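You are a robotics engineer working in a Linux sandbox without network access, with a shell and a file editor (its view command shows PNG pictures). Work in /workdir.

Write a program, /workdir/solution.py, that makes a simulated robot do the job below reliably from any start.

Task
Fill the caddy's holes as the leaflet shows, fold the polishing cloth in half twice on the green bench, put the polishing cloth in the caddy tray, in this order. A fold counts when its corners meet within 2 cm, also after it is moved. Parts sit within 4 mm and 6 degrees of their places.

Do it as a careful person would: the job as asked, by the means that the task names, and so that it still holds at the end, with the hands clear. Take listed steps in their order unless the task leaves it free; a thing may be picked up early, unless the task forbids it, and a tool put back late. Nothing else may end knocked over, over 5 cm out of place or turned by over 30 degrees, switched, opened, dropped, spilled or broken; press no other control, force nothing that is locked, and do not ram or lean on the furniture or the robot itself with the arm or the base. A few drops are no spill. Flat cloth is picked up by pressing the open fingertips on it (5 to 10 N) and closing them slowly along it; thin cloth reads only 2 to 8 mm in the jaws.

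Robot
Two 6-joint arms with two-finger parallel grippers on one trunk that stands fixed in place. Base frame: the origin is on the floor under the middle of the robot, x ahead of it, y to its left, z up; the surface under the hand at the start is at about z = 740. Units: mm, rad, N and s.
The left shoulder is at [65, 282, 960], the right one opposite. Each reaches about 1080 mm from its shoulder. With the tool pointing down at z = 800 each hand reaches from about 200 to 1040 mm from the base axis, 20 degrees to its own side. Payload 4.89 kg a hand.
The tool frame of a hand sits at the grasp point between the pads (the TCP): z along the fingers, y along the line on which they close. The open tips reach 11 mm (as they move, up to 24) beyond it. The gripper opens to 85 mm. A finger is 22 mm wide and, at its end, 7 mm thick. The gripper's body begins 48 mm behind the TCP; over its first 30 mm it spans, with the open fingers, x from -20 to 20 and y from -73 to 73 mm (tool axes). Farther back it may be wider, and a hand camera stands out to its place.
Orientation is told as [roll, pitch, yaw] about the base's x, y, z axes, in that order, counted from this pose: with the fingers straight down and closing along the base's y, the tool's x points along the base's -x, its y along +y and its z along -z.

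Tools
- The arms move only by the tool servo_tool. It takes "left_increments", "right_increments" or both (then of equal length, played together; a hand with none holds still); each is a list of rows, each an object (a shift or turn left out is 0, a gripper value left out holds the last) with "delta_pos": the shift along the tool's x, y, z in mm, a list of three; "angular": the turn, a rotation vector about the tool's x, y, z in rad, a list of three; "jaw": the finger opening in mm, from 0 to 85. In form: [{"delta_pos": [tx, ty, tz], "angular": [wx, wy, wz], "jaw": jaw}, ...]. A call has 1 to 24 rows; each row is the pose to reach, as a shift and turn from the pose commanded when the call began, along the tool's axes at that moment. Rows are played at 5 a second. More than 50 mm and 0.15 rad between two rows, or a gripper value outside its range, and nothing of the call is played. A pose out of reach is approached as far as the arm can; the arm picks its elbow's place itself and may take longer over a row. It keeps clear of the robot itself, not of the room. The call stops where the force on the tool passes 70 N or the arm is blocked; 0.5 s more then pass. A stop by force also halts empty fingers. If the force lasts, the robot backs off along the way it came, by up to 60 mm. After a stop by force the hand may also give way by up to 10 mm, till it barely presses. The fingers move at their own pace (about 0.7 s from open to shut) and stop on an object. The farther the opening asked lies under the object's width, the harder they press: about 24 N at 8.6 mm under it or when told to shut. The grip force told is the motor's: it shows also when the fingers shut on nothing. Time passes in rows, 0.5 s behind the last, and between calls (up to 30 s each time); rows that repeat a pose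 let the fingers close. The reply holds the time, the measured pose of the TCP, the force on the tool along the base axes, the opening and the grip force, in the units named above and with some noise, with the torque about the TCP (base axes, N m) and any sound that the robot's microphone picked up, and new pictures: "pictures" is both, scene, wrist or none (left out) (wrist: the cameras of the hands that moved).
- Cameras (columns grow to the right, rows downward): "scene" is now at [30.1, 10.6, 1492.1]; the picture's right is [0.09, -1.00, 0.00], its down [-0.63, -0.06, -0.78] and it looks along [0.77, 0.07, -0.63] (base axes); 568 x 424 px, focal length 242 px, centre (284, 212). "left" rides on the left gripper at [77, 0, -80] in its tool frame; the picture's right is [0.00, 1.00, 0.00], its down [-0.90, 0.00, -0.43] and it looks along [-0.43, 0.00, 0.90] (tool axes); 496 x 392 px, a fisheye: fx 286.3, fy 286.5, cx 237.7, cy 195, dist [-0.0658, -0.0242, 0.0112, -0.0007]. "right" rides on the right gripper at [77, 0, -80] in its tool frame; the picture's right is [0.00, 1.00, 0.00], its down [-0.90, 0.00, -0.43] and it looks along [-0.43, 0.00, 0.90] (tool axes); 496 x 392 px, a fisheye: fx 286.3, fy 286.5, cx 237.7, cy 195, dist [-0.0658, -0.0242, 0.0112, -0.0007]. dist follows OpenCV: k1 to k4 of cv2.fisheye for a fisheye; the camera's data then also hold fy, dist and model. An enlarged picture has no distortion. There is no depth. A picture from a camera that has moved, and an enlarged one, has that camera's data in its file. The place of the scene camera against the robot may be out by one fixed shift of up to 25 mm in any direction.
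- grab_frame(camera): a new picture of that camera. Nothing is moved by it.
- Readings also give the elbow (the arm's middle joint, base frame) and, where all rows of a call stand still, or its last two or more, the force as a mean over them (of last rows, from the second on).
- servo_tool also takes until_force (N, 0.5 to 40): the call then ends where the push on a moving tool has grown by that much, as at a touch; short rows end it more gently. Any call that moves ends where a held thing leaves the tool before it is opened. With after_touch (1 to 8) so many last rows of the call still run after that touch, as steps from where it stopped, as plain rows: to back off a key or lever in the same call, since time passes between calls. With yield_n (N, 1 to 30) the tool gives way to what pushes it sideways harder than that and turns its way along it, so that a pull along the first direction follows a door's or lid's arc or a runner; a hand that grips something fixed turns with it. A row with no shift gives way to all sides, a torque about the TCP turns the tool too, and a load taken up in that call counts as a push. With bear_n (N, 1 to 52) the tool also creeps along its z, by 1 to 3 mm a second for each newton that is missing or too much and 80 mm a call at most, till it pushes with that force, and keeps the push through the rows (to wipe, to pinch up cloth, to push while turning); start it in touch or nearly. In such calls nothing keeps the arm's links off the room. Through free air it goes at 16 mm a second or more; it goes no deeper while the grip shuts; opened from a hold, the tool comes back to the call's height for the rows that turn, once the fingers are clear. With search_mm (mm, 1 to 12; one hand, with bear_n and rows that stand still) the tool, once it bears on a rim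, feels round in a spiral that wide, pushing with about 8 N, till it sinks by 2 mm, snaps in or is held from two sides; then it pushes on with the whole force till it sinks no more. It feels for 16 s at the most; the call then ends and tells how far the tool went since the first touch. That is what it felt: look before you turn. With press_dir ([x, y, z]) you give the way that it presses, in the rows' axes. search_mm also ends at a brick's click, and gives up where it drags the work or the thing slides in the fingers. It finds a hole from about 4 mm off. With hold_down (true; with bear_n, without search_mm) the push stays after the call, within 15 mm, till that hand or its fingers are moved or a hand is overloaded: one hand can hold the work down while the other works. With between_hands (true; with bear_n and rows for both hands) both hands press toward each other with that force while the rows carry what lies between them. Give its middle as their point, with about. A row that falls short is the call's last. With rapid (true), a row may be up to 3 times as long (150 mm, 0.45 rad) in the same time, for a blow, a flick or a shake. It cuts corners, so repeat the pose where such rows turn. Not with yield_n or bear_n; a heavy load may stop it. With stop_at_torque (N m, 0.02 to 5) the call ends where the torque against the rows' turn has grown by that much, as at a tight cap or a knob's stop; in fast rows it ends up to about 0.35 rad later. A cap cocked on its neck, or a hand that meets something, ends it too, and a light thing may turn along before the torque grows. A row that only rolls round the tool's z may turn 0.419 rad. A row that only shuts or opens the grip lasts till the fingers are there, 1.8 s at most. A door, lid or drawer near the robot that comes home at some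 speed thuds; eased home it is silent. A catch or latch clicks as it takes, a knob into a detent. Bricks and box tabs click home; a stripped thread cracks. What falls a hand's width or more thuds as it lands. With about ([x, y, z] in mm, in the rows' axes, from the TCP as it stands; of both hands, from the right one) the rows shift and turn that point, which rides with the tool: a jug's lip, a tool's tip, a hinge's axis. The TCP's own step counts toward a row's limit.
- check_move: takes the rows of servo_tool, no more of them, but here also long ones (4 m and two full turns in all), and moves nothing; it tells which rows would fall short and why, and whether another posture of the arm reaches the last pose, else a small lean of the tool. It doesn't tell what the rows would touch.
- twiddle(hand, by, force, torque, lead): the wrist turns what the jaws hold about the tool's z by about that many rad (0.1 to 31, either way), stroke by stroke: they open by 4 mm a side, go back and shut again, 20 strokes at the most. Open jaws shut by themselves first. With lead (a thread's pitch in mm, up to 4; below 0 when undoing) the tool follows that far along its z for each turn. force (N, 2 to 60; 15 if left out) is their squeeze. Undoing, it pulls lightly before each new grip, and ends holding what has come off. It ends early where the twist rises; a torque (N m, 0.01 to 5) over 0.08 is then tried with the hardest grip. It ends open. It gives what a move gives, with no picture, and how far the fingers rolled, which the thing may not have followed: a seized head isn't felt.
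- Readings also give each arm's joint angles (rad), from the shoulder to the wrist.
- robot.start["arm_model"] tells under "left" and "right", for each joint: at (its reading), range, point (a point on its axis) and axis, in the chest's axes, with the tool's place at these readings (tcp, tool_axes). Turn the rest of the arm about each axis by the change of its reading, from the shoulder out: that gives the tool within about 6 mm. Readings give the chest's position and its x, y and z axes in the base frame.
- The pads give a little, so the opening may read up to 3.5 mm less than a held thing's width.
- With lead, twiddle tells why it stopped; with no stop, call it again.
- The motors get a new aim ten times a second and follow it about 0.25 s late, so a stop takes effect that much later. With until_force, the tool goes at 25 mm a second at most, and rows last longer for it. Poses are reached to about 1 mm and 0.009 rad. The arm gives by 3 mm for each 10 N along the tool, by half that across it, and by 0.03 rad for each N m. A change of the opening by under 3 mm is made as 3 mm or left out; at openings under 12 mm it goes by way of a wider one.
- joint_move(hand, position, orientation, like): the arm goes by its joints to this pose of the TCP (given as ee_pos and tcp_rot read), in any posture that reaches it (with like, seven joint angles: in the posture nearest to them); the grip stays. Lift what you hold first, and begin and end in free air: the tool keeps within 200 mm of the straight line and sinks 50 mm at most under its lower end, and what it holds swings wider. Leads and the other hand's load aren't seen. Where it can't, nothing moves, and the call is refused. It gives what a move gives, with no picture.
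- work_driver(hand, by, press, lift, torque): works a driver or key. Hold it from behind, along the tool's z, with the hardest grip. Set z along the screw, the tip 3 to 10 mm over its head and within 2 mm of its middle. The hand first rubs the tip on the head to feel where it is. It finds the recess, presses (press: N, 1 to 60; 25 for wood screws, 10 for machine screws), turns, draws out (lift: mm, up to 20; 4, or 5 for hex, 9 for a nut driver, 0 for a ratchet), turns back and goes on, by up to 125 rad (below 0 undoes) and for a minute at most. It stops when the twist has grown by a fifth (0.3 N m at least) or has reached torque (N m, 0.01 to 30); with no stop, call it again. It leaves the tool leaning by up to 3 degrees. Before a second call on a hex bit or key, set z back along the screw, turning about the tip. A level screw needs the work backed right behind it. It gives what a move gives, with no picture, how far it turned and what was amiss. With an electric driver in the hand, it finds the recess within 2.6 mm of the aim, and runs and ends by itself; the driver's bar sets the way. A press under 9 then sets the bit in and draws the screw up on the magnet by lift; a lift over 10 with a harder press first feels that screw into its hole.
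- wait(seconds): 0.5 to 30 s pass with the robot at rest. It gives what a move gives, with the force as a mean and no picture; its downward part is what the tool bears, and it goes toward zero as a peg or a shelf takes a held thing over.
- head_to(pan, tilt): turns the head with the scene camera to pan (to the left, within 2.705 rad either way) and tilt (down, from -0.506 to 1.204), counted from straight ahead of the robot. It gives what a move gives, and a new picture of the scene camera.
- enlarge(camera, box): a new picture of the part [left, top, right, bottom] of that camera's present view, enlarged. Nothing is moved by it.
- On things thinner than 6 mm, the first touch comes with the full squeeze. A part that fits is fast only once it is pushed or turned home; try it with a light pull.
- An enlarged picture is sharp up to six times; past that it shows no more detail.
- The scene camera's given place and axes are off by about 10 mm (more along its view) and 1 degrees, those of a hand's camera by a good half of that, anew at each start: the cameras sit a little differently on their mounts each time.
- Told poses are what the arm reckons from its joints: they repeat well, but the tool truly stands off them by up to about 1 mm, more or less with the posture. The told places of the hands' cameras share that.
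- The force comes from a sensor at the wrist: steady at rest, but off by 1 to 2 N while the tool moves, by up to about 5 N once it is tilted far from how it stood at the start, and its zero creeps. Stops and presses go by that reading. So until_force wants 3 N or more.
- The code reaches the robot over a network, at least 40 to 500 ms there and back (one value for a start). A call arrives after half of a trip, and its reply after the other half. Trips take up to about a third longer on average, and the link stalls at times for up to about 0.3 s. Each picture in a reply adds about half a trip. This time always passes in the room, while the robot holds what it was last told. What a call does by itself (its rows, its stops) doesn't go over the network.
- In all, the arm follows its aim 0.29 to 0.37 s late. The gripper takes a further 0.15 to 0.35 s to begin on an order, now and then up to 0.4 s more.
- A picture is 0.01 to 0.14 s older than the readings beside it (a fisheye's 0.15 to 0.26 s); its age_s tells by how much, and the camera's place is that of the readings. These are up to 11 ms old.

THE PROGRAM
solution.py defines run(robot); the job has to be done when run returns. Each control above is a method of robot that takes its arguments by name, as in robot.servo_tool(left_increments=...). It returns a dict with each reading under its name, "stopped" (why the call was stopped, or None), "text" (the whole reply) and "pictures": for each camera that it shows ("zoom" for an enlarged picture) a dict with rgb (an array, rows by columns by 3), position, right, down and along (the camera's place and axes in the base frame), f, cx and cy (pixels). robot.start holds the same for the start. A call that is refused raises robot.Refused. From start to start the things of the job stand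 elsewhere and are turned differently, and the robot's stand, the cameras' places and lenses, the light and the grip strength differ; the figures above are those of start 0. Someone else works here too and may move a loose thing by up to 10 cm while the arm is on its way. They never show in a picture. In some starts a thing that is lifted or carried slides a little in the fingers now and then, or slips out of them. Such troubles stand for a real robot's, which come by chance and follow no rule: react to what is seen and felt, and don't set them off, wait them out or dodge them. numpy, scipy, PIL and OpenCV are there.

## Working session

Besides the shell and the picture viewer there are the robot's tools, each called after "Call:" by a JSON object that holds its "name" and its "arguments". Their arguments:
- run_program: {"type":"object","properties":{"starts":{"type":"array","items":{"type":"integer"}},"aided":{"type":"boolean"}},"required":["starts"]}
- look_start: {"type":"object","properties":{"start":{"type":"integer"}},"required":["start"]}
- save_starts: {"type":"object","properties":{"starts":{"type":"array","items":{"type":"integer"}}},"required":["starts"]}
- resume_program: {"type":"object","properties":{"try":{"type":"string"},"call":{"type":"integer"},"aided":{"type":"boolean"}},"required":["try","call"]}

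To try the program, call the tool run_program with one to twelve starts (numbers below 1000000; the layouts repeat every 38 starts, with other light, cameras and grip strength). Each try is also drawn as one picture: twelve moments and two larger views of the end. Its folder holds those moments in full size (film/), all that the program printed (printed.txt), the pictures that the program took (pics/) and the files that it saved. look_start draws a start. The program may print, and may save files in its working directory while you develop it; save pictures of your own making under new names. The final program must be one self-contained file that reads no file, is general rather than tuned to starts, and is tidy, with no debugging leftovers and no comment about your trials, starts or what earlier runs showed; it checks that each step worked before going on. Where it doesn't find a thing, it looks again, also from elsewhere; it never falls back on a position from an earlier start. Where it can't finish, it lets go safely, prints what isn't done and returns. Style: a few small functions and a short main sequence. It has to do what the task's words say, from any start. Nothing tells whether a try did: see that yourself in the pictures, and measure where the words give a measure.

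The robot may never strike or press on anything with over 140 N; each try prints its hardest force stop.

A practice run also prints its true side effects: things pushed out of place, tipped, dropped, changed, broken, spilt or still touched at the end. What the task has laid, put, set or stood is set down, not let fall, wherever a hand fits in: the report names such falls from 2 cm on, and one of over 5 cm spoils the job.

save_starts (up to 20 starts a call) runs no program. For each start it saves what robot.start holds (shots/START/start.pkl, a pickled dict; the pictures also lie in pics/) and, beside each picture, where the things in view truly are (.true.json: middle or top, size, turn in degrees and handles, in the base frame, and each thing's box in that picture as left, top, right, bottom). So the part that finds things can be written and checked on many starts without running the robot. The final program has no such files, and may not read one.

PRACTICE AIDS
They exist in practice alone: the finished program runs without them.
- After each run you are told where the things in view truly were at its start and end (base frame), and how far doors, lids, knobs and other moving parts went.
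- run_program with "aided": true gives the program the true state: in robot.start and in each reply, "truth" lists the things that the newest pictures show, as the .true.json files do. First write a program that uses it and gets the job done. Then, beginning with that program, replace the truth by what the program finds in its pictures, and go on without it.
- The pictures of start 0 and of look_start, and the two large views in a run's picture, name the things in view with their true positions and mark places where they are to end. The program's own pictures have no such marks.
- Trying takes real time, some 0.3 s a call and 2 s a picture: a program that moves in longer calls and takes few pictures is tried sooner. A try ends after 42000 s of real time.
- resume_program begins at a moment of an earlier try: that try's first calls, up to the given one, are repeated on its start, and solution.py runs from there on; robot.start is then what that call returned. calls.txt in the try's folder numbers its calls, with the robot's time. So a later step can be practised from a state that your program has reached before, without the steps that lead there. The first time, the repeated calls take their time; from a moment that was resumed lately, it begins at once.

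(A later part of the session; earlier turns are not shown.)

Call:
{"name": "run_program", "arguments": {"starts": [0,2,3,4,5,9,10,12,15,18,19,21], "aided": true}}

```text
start 0: the program ran to its end; ended at 881 s after 369 calls; force stops 0; side effects: none; picture: runs/050_start0/film.png
truly, at the start (base frame, mm): polishing caddy middle [767.0, -276.0, 754.0], turned -172.0 degrees; shellac bottle middle [718.0, -39.0, 798.0], turned -84.0 degrees; oil dropper middle [851.0, 420.0, 791.0], turned -8.0 degrees; beeswax jar middle [902.0, 326.0, 767.0], turned -168.0 degrees; cork block middle [847.0, 226.0, 762.0], turned -57.0 degrees; polishing cloth middle [637.0, 325.0, 760.0], its own corners [[568.0, 421.0, 741.0], [669.0, 353.0, 741.0], [614.0, 224.0, 741.0], [697.0, 249.0, 746.0]], 18% lying open; green bench top [878.0, 80.0, 740.0], turned -90.0 degrees; caddy tray top [761.0, -238.0, 746.0], turned -172.0 degrees
truly, at the end (base frame, mm): polishing caddy middle [767.0, -276.0, 754.0], turned -172.0 degrees; shellac bottle middle [860.0, -374.0, 804.0], turned -106.0 degrees; oil dropper middle [813.0, -380.0, 797.0], turned -79.0 degrees; beeswax jar middle [757.0, -387.0, 773.0], turned 140.0 degrees; cork block middle [699.0, -395.0, 768.0], turned -172.0 degrees; polishing cloth middle [685.0, 151.0, 751.0], its own corners [[798.0, -7.0, 743.0], [685.0, 202.0, 748.0], [550.0, 265.0, 741.0], [741.0, 206.0, 758.0]], 33% lying open; green bench top [878.0, 80.0, 740.0], turned -90.0 degrees; caddy tray top [761.0, -238.0, 746.0], turned -172.0 degrees
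real 2313

start 2: the program ran to its end; ended at 875 s after 364 calls; force stops 0; side effects: pk cloth is still touched; picture: runs/050_start2/film.png
truly, at the start (base frame, mm): polishing caddy middle [760.0, -164.0, 754.0], turned -46.0 degrees; shellac bottle middle [839.0, 551.0, 798.0], turned -118.0 degrees; oil dropper middle [864.0, 89.0, 791.0], turned -152.0 degrees; beeswax jar middle [898.0, 196.0, 767.0], turned -154.0 degrees; cork block middle [792.0, 146.0, 762.0], turned 151.0 degrees; polishing cloth middle [640.0, 328.0, 761.0], its own corners [[613.0, 417.0, 741.0], [692.0, 344.0, 742.0], [605.0, 221.0, 741.0], [631.0, 257.0, 765.0]], 17% lying open; green bench top [878.0, 80.0, 740.0], turned -90.0 degrees; caddy tray top [732.0, -191.0, 746.0], turned -46.0 degrees
truly, at the end (base frame, mm): polishing caddy middle [759.0, -164.0, 754.0], turned -46.0 degrees; shellac bottle middle [782.0, -32.0, 804.0], turned -151.0 degrees; oil dropper middle [815.0, -65.0, 797.0], turned -167.0 degrees; beeswax jar middle [852.0, -105.0, 773.0], turned -154.0 degrees; cork block middle [895.0, -148.0, 768.0], turned 135.0 degrees; polishing cloth middle [544.0, 122.0, 880.0], its own corners [[530.0, 137.0, 996.0], [534.0, 164.0, 1019.0], [632.0, 125.0, 764.0], [589.0, 159.0, 744.0]], 9% lying open; green bench top [878.0, 80.0, 740.0], turned -90.0 degrees; caddy tray top [732.0, -191.0, 746.0], turned -46.0 degrees
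real 2359

start 3: the program ran to its end; ended at 639 s after 265 calls; force stops 0; side effects: none; picture: runs/050_start3/film.png
truly, at the start (base frame, mm): polishing caddy middle [728.0, -328.0, 754.0], turned -149.0 degrees; shellac bottle middle [854.0, 124.0, 798.0], turned 82.0 degrees; oil dropper middle [798.0, -10.0, 791.0], turned -31.0 degrees; beeswax jar middle [727.0, -91.0, 767.0], turned 75.0 degrees; cork block middle [832.0, 266.0, 762.0], turned 55.0 degrees; polishing cloth middle [646.0, 165.0, 756.0], its own corners [[605.0, 254.0, 741.0], [695.0, 188.0, 741.0], [619.0, 59.0, 741.0], [621.0, 78.0, 747.0]], 20% lying open; green bench top [878.0, -20.0, 740.0], turned -90.0 degrees; caddy tray top [709.0, -294.0, 746.0], turned -149.0 degrees
truly, at the end (base frame, mm): polishing caddy middle [729.0, -328.0, 754.0], turned -150.0 degrees; shellac bottle middle [853.0, -382.0, 804.0], turned 37.0 degrees; oil dropper middle [810.0, -407.0, 797.0], turned -29.0 degrees; beeswax jar middle [762.0, -434.0, 773.0], turned 15.0 degrees; cork block middle [712.0, -464.0, 768.0], turned 30.0 degrees; polishing cloth middle [727.0, 253.0, 751.0], its own corners [[800.0, 294.0, 760.0], [839.0, 312.0, 762.0], [601.0, 221.0, 750.0], [732.0, 115.0, 743.0]], 37% lying open; green bench top [878.0, -20.0, 740.0], turned -90.0 degrees; caddy tray top [709.0, -294.0, 746.0], turned -150.0 degrees
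real 1600

start 4: the program ran to its end; ended at 910 s after 363 calls; force stops 0; side effects: none; picture: runs/050_start4/film.png
truly, at the start (base frame, mm): polishing caddy middle [757.0, -415.0, 754.0], turned 34.0 degrees; shellac bottle middle [810.0, -44.0, 798.0], turned 24.0 degrees; oil dropper middle [928.0, -30.0, 791.0], turned 136.0 degrees; beeswax jar middle [866.0, 222.0, 767.0], turned -143.0 degrees; cork block middle [815.0, 43.0, 762.0], turned -20.0 degrees; polishing cloth middle [634.0, 184.0, 758.0], its own corners [[593.0, 288.0, 741.0], [673.0, 198.0, 740.0], [579.0, 105.0, 741.0], [643.0, 103.0, 771.0]], 19% lying open; green bench top [878.0, -20.0, 740.0], turned -90.0 degrees; caddy tray top [779.0, -448.0, 746.0], turned 34.0 degrees
truly, at the end (base frame, mm): polishing caddy middle [756.0, -412.0, 754.0], turned 34.0 degrees; shellac bottle middle [631.0, -366.0, 804.0], turned -2.0 degrees; oil dropper middle [671.0, -340.0, 797.0], turned -85.0 degrees; beeswax jar middle [715.0, -308.0, 773.0], turned 161.0 degrees; cork block middle [765.0, -275.0, 768.0], turned 34.0 degrees; polishing cloth middle [705.0, 99.0, 752.0], its own corners [[698.0, 132.0, 741.0], [792.0, -54.0, 752.0], [695.0, 195.0, 755.0], [642.0, 198.0, 756.0]], 31% lying open; green bench top [878.0, -20.0, 740.0], turned -90.0 degrees; caddy tray top [778.0, -444.0, 746.0], turned 34.0 degrees
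real 2443

start 5: the program ran to its end; ended at 1692 s after 810 calls; force stops 0; side effects: none; picture: runs/050_start5/film.png
truly, at the start (base frame, mm): polishing caddy middle [782.0, -483.0, 754.0], turned -61.0 degrees; shellac bottle middle [905.0, -194.0, 798.0], turned -20.0 degrees; oil dropper middle [737.0, -242.0, 791.0], turned -24.0 degrees; beeswax jar middle [755.0, -114.0, 767.0], turned -158.0 degrees; cork block middle [738.0, 207.0, 762.0], turned 136.0 degrees; polishing cloth middle [664.0, 19.0, 754.0], its own corners [[636.0, 133.0, 741.0], [706.0, 52.0, 741.0], [642.0, -95.0, 741.0], [620.0, -77.0, 741.0]], 29% lying open; green bench top [878.0, -120.0, 740.0], turned -90.0 degrees; caddy tray top [748.0, -502.0, 746.0], turned -61.0 degrees
truly, at the end (base frame, mm): polishing caddy middle [781.0, -483.0, 754.0], turned -61.0 degrees; shellac bottle middle [839.0, -361.0, 804.0], turned -21.0 degrees; oil dropper middle [861.0, -404.0, 797.0], turned -71.0 degrees; beeswax jar middle [887.0, -452.0, 773.0], turned 170.0 degrees; cork block middle [916.0, -503.0, 768.0], turned 118.0 degrees; polishing cloth middle [728.0, 149.0, 748.0], its own corners [[663.0, 105.0, 742.0], [799.0, 321.0, 749.0], [589.0, 219.0, 762.0], [662.0, -6.0, 763.0]], 56% lying open; green bench top [878.0, -120.0, 740.0], turned -90.0 degrees; caddy tray top [747.0, -502.0, 746.0], turned -61.0 degrees
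real 2711

start 9: the program ran to its end; ended at 1094 s after 409 calls; force stops 0; side effects: none; picture: runs/050_start9/film.png
truly, at the start (base frame, mm): polishing caddy middle [835.0, -493.0, 754.0], turned 74.0 degrees; shellac bottle middle [897.0, -123.0, 798.0], turned -85.0 degrees; oil dropper middle [799.0, -267.0, 791.0], turned -96.0 degrees; beeswax jar middle [861.0, 126.0, 767.0], turned 18.0 degrees; cork block middle [970.0, -8.0, 762.0], turned 44.0 degrees; polishing cloth middle [662.0, 30.0, 757.0], its own corners [[623.0, 131.0, 741.0], [706.0, 81.0, 742.0], [625.0, -75.0, 741.0], [620.0, -77.0, 741.0]], 28% lying open; caddy tray top [872.0, -504.0, 746.0], turned 74.0 degrees
truly, at the end (base frame, mm): polishing caddy middle [835.0, -493.0, 754.0], turned 74.0 degrees; shellac bottle middle [710.0, -540.0, 804.0], turned -114.0 degrees; oil dropper middle [723.0, -494.0, 797.0], turned 171.0 degrees; beeswax jar middle [736.0, -439.0, 773.0], turned -73.0 degrees; cork block middle [754.0, -384.0, 768.0], turned 75.0 degrees; polishing cloth middle [762.0, 113.0, 749.0], its own corners [[767.0, 133.0, 745.0], [858.0, -48.0, 746.0], [762.0, 199.0, 742.0], [679.0, 222.0, 741.0]], 50% lying open; green bench top [928.0, -120.0, 740.0], turned -90.0 degrees; caddy tray top [872.0, -504.0, 746.0], turned 74.0 degrees
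real 3156

start 10: the program ran to its end; ended at 550 s after 213 calls; force stops 0; side effects: none; picture: runs/050_start10/film.png
truly, at the start (base frame, mm): polishing caddy middle [743.0, -98.0, 754.0], turned 136.0 degrees; shellac bottle middle [869.0, 162.0, 798.0], turned -70.0 degrees; oil dropper middle [849.0, 419.0, 791.0], turned 77.0 degrees; beeswax jar middle [802.0, 243.0, 767.0], turned -69.0 degrees; cork block middle [954.0, 270.0, 762.0], turned -70.0 degrees; polishing cloth middle [639.0, 262.0, 756.0], its own corners [[622.0, 374.0, 741.0], [683.0, 271.0, 741.0], [604.0, 145.0, 741.0], [646.0, 177.0, 767.0]], 22% lying open; green bench top [878.0, 30.0, 740.0], turned -90.0 degrees; caddy tray top [770.0, -70.0, 746.0], turned 136.0 degrees
truly, at the end (base frame, mm): polishing caddy middle [749.0, -107.0, 754.0], turned 133.0 degrees; shellac bottle middle [724.0, -240.0, 804.0], turned -87.0 degrees; oil dropper middle [691.0, -204.0, 797.0], turned 30.0 degrees; beeswax jar middle [653.0, -163.0, 773.0], turned -101.0 degrees; cork block middle [613.0, -120.0, 768.0], turned -48.0 degrees; polishing cloth middle [753.0, 270.0, 742.0], its own corners [[594.0, 132.0, 747.0], [886.0, 121.0, 745.0], [891.0, 393.0, 765.0], [629.0, 413.0, 754.0]], 95% lying open; green bench top [878.0, 30.0, 740.0], turned -90.0 degrees; caddy tray top [778.0, -80.0, 746.0], turned 133.0 degrees
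real 1490

start 12: the program ran to its end; ended at 652 s after 255 calls; force stops 1, the hardest at 101 N; side effects: none; picture: runs/050_start12/film.png
truly, at the start (base frame, mm): polishing caddy middle [785.0, -68.0, 754.0], turned 95.0 degrees; shellac bottle middle [989.0, 117.0, 798.0], turned 68.0 degrees; oil dropper middle [878.0, 110.0, 791.0], turned 128.0 degrees; beeswax jar middle [865.0, 245.0, 767.0], turned 105.0 degrees; cork block middle [863.0, 433.0, 762.0], turned 144.0 degrees; polishing cloth middle [726.0, 307.0, 762.0], its own corners [[700.0, 401.0, 741.0], [776.0, 313.0, 741.0], [674.0, 205.0, 741.0], [718.0, 225.0, 774.0]], 19% lying open; green bench top [928.0, 80.0, 740.0], turned -90.0 degrees; caddy tray top [824.0, -65.0, 746.0], turned 95.0 degrees
truly, at the end (base frame, mm): polishing caddy middle [785.0, -68.0, 754.0], turned 95.0 degrees; shellac bottle middle [684.0, -156.0, 804.0], turned 42.0 degrees; oil dropper middle [681.0, -108.0, 797.0], turned 73.0 degrees; beeswax jar middle [675.0, -53.0, 773.0], turned 65.0 degrees; cork block middle [670.0, 6.0, 768.0], turned 95.0 degrees; polishing cloth middle [729.0, 440.0, 758.0], its own corners [[663.0, 448.0, 741.0], [769.0, 424.0, 750.0], [710.0, 424.0, 740.0], [680.0, 409.0, 741.0]], 24% lying open; green bench top [928.0, 80.0, 740.0], turned -90.0 degrees; caddy tray top [824.0, -65.0, 746.0], turned 95.0 degrees
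real 1712

start 15: the program ran to its end; ended at 881 s after 356 calls; force stops 0; side effects: none; picture: runs/050_start15/film.png
truly, at the start (base frame, mm): polishing caddy middle [807.0, -352.0, 754.0], turned 70.0 degrees; shellac bottle middle [911.0, 206.0, 798.0], turned -69.0 degrees; oil dropper middle [751.0, -8.0, 791.0], turned -144.0 degrees; beeswax jar middle [822.0, 262.0, 767.0], turned 44.0 degrees; cork block middle [835.0, 400.0, 762.0], turned -22.0 degrees; polishing cloth middle [645.0, 188.0, 758.0], its own corners [[625.0, 279.0, 741.0], [702.0, 223.0, 742.0], [613.0, 92.0, 741.0], [574.0, 132.0, 709.0]], 23% lying open; green bench top [928.0, -70.0, 740.0], turned -90.0 degrees; caddy tray top [843.0, -365.0, 746.0], turned 70.0 degrees
truly, at the end (base frame, mm): polishing caddy middle [806.0, -352.0, 754.0], turned 70.0 degrees; shellac bottle middle [678.0, -391.0, 804.0], turned -118.0 degrees; oil dropper middle [693.0, -345.0, 797.0], turned -103.0 degrees; beeswax jar middle [711.0, -292.0, 773.0], turned -20.0 degrees; cork block middle [731.0, -237.0, 768.0], turned 70.0 degrees; polishing cloth middle [825.0, 48.0, 742.0], its own corners [[674.0, -95.0, 743.0], [694.0, 172.0, 753.0], [968.0, 186.0, 742.0], [966.0, -99.0, 749.0]], 96% lying open; green bench top [928.0, -70.0, 740.0], turned -90.0 degrees; caddy tray top [843.0, -365.0, 746.0], turned 70.0 degrees
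real 2163

start 18: the program ran to its end; ended at 843 s after 380 calls; force stops 0; side effects: none; picture: runs/050_start18/film.png
truly, at the start (base frame, mm): polishing caddy middle [825.0, -229.0, 754.0], turned -11.0 degrees; shellac bottle middle [635.0, -62.0, 798.0], turned -150.0 degrees; oil dropper middle [773.0, 85.0, 791.0], turned 130.0 degrees; beeswax jar middle [878.0, 44.0, 767.0], turned 39.0 degrees; cork block middle [876.0, 253.0, 762.0], turned -138.0 degrees; polishing cloth middle [649.0, 223.0, 760.0], its own corners [[610.0, 324.0, 741.0], [693.0, 234.0, 741.0], [606.0, 121.0, 741.0], [632.0, 142.0, 764.0]], 17% lying open; green bench top [878.0, 30.0, 740.0], turned -90.0 degrees; caddy tray top [817.0, -267.0, 746.0], turned -11.0 degrees
truly, at the end (base frame, mm): polishing caddy middle [825.0, -229.0, 754.0], turned -11.0 degrees; shellac bottle middle [767.0, -108.0, 804.0], turned -146.0 degrees; oil dropper middle [815.0, -117.0, 797.0], turned 104.0 degrees; beeswax jar middle [868.0, -127.0, 773.0], turned 43.0 degrees; cork block middle [726.0, 25.0, 762.0], turned -179.0 degrees; polishing cloth middle [649.0, 223.0, 760.0], its own corners [[610.0, 324.0, 741.0], [693.0, 234.0, 741.0], [606.0, 121.0, 741.0], [632.0, 142.0, 764.0]], 17% lying open; green bench top [878.0, 30.0, 740.0], turned -90.0 degrees; caddy tray top [817.0, -267.0, 746.0], turned -11.0 degrees
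real 856

start 19: the program ran to its end; ended at 1301 s after 517 calls; force stops 0; side effects: none; picture: runs/050_start19/film.png
truly, at the start (base frame, mm): polishing caddy middle [856.0, -468.0, 754.0], turned 162.0 degrees; shellac bottle middle [897.0, 289.0, 798.0], turned -90.0 degrees; oil dropper middle [708.0, -181.0, 791.0], turned 84.0 degrees; beeswax jar middle [822.0, -176.0, 767.0], turned -60.0 degrees; cork block middle [853.0, 125.0, 762.0], turned 152.0 degrees; polishing cloth middle [678.0, 43.0, 760.0], its own corners [[641.0, 135.0, 741.0], [720.0, 71.0, 741.0], [660.0, -72.0, 741.0], [735.0, -23.0, 758.0]], 18% lying open; green bench top [928.0, -120.0, 740.0], turned -90.0 degrees; caddy tray top [867.0, -431.0, 746.0], turned 162.0 degrees
truly, at the end (base frame, mm): polishing caddy middle [856.0, -468.0, 754.0], turned 163.0 degrees; shellac bottle middle [899.0, -597.0, 804.0], turned -137.0 degrees; oil dropper middle [852.0, -582.0, 797.0], turned -99.0 degrees; beeswax jar middle [799.0, -564.0, 773.0], turned -98.0 degrees; cork block middle [744.0, -548.0, 768.0], turned 162.0 degrees; polishing cloth middle [835.0, 245.0, 757.0], its own corners [[821.0, 136.0, 741.0], [797.0, 189.0, 754.0], [790.0, 198.0, 766.0], [796.0, 161.0, 742.0]], 20% lying open; green bench top [928.0, -120.0, 740.0], turned -90.0 degrees; caddy tray top [867.0, -431.0, 746.0], turned 163.0 degrees
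real 3769

start 21: the program ran to its end; ended at 964 s after 374 calls; force stops 0; side effects: none; picture: runs/050_start21/film.png
truly, at the start (base frame, mm): polishing caddy middle [769.0, -308.0, 754.0], turned -95.0 degrees; shellac bottle middle [805.0, 68.0, 798.0], turned -69.0 degrees; oil dropper middle [849.0, 181.0, 791.0], turned -175.0 degrees; beeswax jar middle [917.0, -8.0, 767.0], turned 75.0 degrees; cork block middle [824.0, 323.0, 762.0], turned 154.0 degrees; polishing cloth middle [681.0, 205.0, 758.0], its own corners [[645.0, 290.0, 741.0], [729.0, 226.0, 741.0], [635.0, 100.0, 745.0], [657.0, 126.0, 741.0]], 20% lying open; green bench top [928.0, -70.0, 740.0], turned -90.0 degrees; caddy tray top [730.0, -304.0, 746.0], turned -95.0 degrees
truly, at the end (base frame, mm): polishing caddy middle [769.0, -308.0, 754.0], turned -95.0 degrees; shellac bottle middle [884.0, -237.0, 804.0], turned -89.0 degrees; oil dropper middle [879.0, -285.0, 797.0], turned -136.0 degrees; beeswax jar middle [874.0, -341.0, 773.0], turned 100.0 degrees; cork block middle [870.0, -400.0, 768.0], turned 85.0 degrees; polishing cloth middle [856.0, 67.0, 745.0], its own corners [[917.0, 113.0, 743.0], [719.0, 130.0, 752.0], [744.0, 175.0, 745.0], [933.0, 116.0, 750.0]], 45% lying open; green bench top [928.0, -70.0, 740.0], turned -90.0 degrees; caddy tray top [730.0, -305.0, 746.0], turned -95.0 degrees
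real 2228
```

```bash
cd /workdir; python3 dev/story.py 050; python3 dev/folds.py 050
```

```text
0: 
   SITE#133(526,-63) s.17 L0w28 L0 s.41 R? sp240 s.84 L1 R2w36 R2 FOLD#188<01:6/6 23:6/4> s.49 ob(.51,1.02,.49,.95)<01:7/7 23:7/5> clamp R?w3 [#213 a corner of the cloth is not where it should be] 
   SITE#222(526,-63) s.43 L? s.37 R?w30 R? s.38 s.38 R2 s.57 L3 sp260 s.68 L? sp260 s.61 R? s.41 s.4 L2w30 L2w17 L2 sp259 s.58 (reach#323) R1 sp260 s.76 R0w31 R0 s.4 L3 sp260 [#361 the cloth does not come to lie open] [#368 Not done: the cloth does not lie folded in the tray]
2: [#21 stopped in row 5 (left hand): the held thing left the tool; the comman] [#71 stopped in row 6 (left hand): the held thing left the tool; the comman] [#86 stopped in row 6 (left hand): the held thing left the tool; the comman] 
   SITE#131(526,100) s.16 L2 s.33 R? s.43 R3 sp260 s.58 L?w3 s.48 R2 sp261 s.35 s.35 L3 sp260 s.73 s.73 R1 s.47 s.38 R1w41 R1 s.44 L0w2 sp260 [#258 the cloth does not come to lie open] (reach#262) 
   SITE#267(526,100) s.31 L3 s.47 R1w34 R1 s.48 R0 sp260 s.92 L2 R1w3 FOLD#332<23:8/8 01:25/13> s.49 ob(.51,1.04,.49,.93)<23:7/7 01:35/10> clamp R?w9 [#357 a corner of the cloth is not where it should be] (reach#360) (reach#361) (reach#362) (reach#363) [#363 Not done: stopped in row 19 (right hand): the held thing left the tool]
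3: 
   SITE#106(526,-90) s.19 L0 s.38 R? s.46 R1 R1 sp256 s.68 (reach#149) (reach#151) (reach#152) (reach#153) L?w44 (reach#154) (reach#155) (reach#156) (reach#157) L?w44 (reach#158) (reach#159) (reach#160) (reach#161) L?w44 (reach#162) [#162 the fingers have missed the cloth] 
   SITE#171(526,-90) s.44 L3 s.53 R1 s.45 R0 s.89 L2 R1 FOLD#234<23:4/3 01:13/6> s.49 ob(.51,1.04,.49,.93)<23:5/5 01:15/12> clamp clamp [#257 a corner of the cloth is not where it should be] [#264 Not done: the cloth does not lie folded in the tray]
4: 
   SITE#143(526,-90) s.18 L0 s.44 R? sp221 s.74 s.74 L1 R? sp259 s.79 L0 s.44 L3x L3 sp261 s.51 R0 sp260 s.74 L? s.5 R3 sp260 s.74 L0w2 sp248 s.76 L1 R2 [#291 stopped in row 14 (right hand): the held thing left the tool; the comm] 
   SITE#300(526,-90) s.37 L?w3 s.36 R? sp260 s.54 s.54 L2 sp261 s.27 s.26 R1w34 R1 sp261 [#355 stopped in row 3 (left hand): the held thing left the tool; the comman] [#362 Not done: the cloth does not lie folded in the tray]
5: 
   SITE#628(526,-90) s.28 L0w3 s.49 R2 s.43 L3 sp260 s.94 L0 R1x R1 FOLD#696<03:9/3 12:4/4> s.49 ob(.51,1.02,.49,.95)<03:7/3 12:6/5> clamp R? [#721 the cloth's free end does not lie flat] 
   SITE#730(526,-90) s.45 L? s.38 R1 s.49 s.49 R2 s.33 s.33 L1 sp248 s.7 s.69 (reach#789) (reach#791) (reach#792) (reach#793) R?w44 (reach#794) (reach#795) (reach#796) (reach#797) R?w44 (reach#798) (reach#799) (reach#800) (reach#801) R?w44 (reach#802) [#802 the fingers have missed the cloth] [#809 Not done: the cloth does not lie folded in the tray]
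9: [#21 stopped in row 6 (right hand): the held thing left the tool; the comma] [#90 the cork block is not in the jaws] 
   SITE#131(581,-90) s.27 L0 s.4 R2 s.47 R1 sp261 s.58 L2 sp260 s.83 R0 s.43 L1 sp260 s.45 L2 s.38 s.38 R1 sp251 s.75 L3 s.48 L0 sp261 [#264 the cloth does not come to lie open] 
   SITE#273(581,-90) s.33 L? s.47 R1 s.43 L0 sp261 s.79 R0 s.39 s.39 L1 sp255 s.63 R?w2 s.41 s.41 L0w33 L0 sp260 s.3 s.3 s.29 R2w3 s.4 R1 sp244 [#401 the cloth does not come to lie open] [#408 Not done: the cloth does not lie folded in the tray]
10: [#74 the cork block is not in the jaws] 
   SITE#100(526,136) s.2 L2 s.35 s.44 R0 s.43 s.42 L1 [#139 stopped in row 3 (left hand): the held thing left the tool; the comman] (reach#143) 
   SITE#148(526,125) s.33 L? s.32 R0 s.57 L3 sp261 s.81 L2 R1w36 R1 [#206 the cloth's free end does not lie flat] [#212 Not done: the cloth does not lie folded in the tray]
12: [#51 the beeswax jar is not where it was] 
   SITE#95(581,103) s.18 L2 s.44 R0 s.46 R1w36 R1 sp260 s.93 L1w40 L1 R0 FOLD#162<12:8/8 03:9/4> s.5 ob(.51,1.03,.5,.94)<12:8/8 03:13/8> clamp R?w3 FOLD#197<39/39> s.25 ob(.52,.53,.25,.92)<38/38> clamp clamp TRAY4.5,225,-12,0.55,1<39/33> s.29 STOWED#231:115 [#231 the cloth does not lie within the tray] 
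   SITE#235(581,103) s.29 R?w9 (reach#244) (reach#245) [#246 stopped in row 5 (left hand): the force on the tool passed its limit a] (reach#250) (reach#251) [#253 Not done: the cloth does not lie folded in the tray]
15: 
   SITE#157(576,-90) s.22 L0 s.47 R? s.51 R1x R1 sp261 s.8 L3x L3 R2 sp260 FOLD#229<03:9/8 12:13/13> s.48 ob(.51,1.01,.48,.93)<03:8/8 12:14/14> clamp R? [#254 the cloth's free end does not lie flat] 
   SITE#262(576,-90) s.42 L0 s.26 R?w2 s.34 s.34 R2 sp260 s.42 L1 sp256 s.81 R0 sp259 s.87 L2 R3 [#349 the cloth's free end does not lie flat] [#355 Not done: the cloth does not lie folded in the tray]
18: [#379 Not done: the cork block is not in its hole]
19: [#36 stopped in row 4 (right hand): the held thing left the tool; the comma] [#69 stopped in row 8 (right hand): the held thing left the tool; the comma] [#86 stopped in row 10 (left hand): the held thing left the tool; the comma] [#101 stopped in row 4 (right hand): the held thing left the tool; the comma] [#146 the beeswax jar is not where it was] [#161 stopped in row 7 (right hand): the held thing left the tool; the comma] 
   SITE#242(576,-90) s.17 L0 s.4 R2 s.41 L3x L3 sp257 s.4 s.18 s.19 R?w4 sp200 s.24 s.24 R0 sp255 s.33 s.33 L?x L?w4 sp260 s.25 s.25 L1w44 L1 sp256 s.67 s.67 L2 R3x R3 FOLD#389<12:8/7 03:22/22> s.48 ob(.51,1.02,.48,.93)<12:8/8 03:10/5> clamp R?w2 [#414 a corner of the cloth is not where it should be] (reach#416) (reach#417) (reach#419) (reach#420) (reach#421) (reach#424) 
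   SITE#425(576,-90) (reach#426) s.16 (reach#428) (reach#430) (reach#431) (reach#432) (reach#433) L2x (reach#436) (reach#437) (reach#438) L?x L?w3 s.15 s.15 s.16 s.16 s.17 s.17 s.18 s.17 s.18 s.17 s.19 s.18 s.19 s.19 s.19 s.18 s.19 s.18 [#509 the cloth does not come to lie open] [#516 Not done: the cloth does not lie folded in the tray]
21: 
   SITE#162(576,-90) s.19 L2 s.35 R1x R1 s.84 L3 R0w32 R0 FOLD#218<23:17/17 01:20/16> s.49 ob(.51,1.03,.49,.94)<23:17/17 01:20/15> clamp R?w4 [#243 the cloth's free end does not lie flat] 
   SITE#252(576,-90) s.42 L3 s.26 R?w32 R? s.3 s.3 R0 sp260 s.43 L1 sp259 s.82 L2 R3 FOLD#334<12:8/6 03:11/11> s.48 ob(.51,1.04,.48,.91)<12:9/8 03:14/11> clamp clamp R?w5 [#366 a corner of the cloth is not where it should be] [#372 Not done: the cloth does not lie folded in the tray]
050  0 #184  L1 w1.7 injaw[  2   2   1] jump[  1  -2  -2] low[ -2  -2  -3] err[  3   5  -3]| R2 w1.7 injaw[  0   0   6] jump[  1  -3  -7] low[ -1  -0  -4] err[ -4  -1   5]|
050 10 #211  L2 w1.6 injaw[  5   4   1] jump[ 14   1  17] low[ 71  19 -46] err[262  17  11]| R1 w1.3 injaw[  5   2   2] jump[ 13  -7  -7] low[339 -20 -300] err[ -1 -272 -20]|
050 12 #158  L1 w1.5 injaw[  3   2   1] jump[ -4  -4  -4] low[ -3  -1   0] err[ -2   7  -3]| R0 w1.5 injaw[ -2  -1  10] jump[  4  -8  -9] low[ -1  -1   0] err[ -2  -4   7]|
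050 15 #225  L3 w2.0 injaw[ -2  -2  19] jump[ -2 -13 -19] low[ -7  -3  -7] err[  6  -3   6]| R2 w1.2 injaw[  1   1  -0] jump[ -3   2  -5] low[  4  -6   0] err[-12   6   0]|
050 15 #354  L2 w1.7 injaw[  4   2  15] jump[ 41  -5 -21] low[137   9 -62] err[274 -16 -11]| R3 w1.2 injaw[  4   4  12] jump[ 41 -19 -12] low[ 65 -23 -57] err[292  -2   6]|
050 19 #385  L2 w1.6 injaw[ -1  -1   9] jump[ -2  -6  -4] low[ -3  -9  -8] err[ -6   2   1]| R3 w1.6 injaw[  1   1   1] jump[  0   0  -2] low[-16  -2  -1] err[ 17  -0   5]|
050  2 #328  L2 w1.7 injaw[  1  -0   1] jump[  1  -0  -2] low[  2  -1  -1] err[ -5   5   1]| R1 w1.7 injaw[ 11  23  16] jump[ -9 -18   2] low[-13  -0   0] err[ 10   8  21]|
050 21 #214  L3 w1.4 injaw[  9  -4  -6] jump[  5  -1   1] low[-10  -3   0] err[ 17   4   1]| R0 w1.4 injaw[  6   7  14] jump[ -7  -2  -5] low[ -1   1  -1] err[ -7  15  12]|
050 21 #330  L2 w1.4 injaw[ -1  -2   6] jump[ -3  -1  -5] low[ -4   2   0] err[ -6  -0   6]| R3 w1.4 injaw[ -5  10  -5] jump[ -3  -6   2] low[-13  -3   0] err[ -1  11   2]|
050  3 #230  L2 w1.4 injaw[  0  -1   1] jump[  4  -3  -3] low[  1  -0   0] err[ -2   2   2]| R1 w1.7 injaw[  1   2  15] jump[ -5  -2  -3] low[ -6  -2  -1] err[ -2   5  12]|
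050  5 #692  L0 w1.6 injaw[  1  -1   9] jump[  3  -6  -8] low[ -1   0   0] err[ -1  -3   7]| R1 w1.6 injaw[ -0   0   0] jump[-13  -8  -3] low[-13   0  -2] err[  0   4   0]|
```

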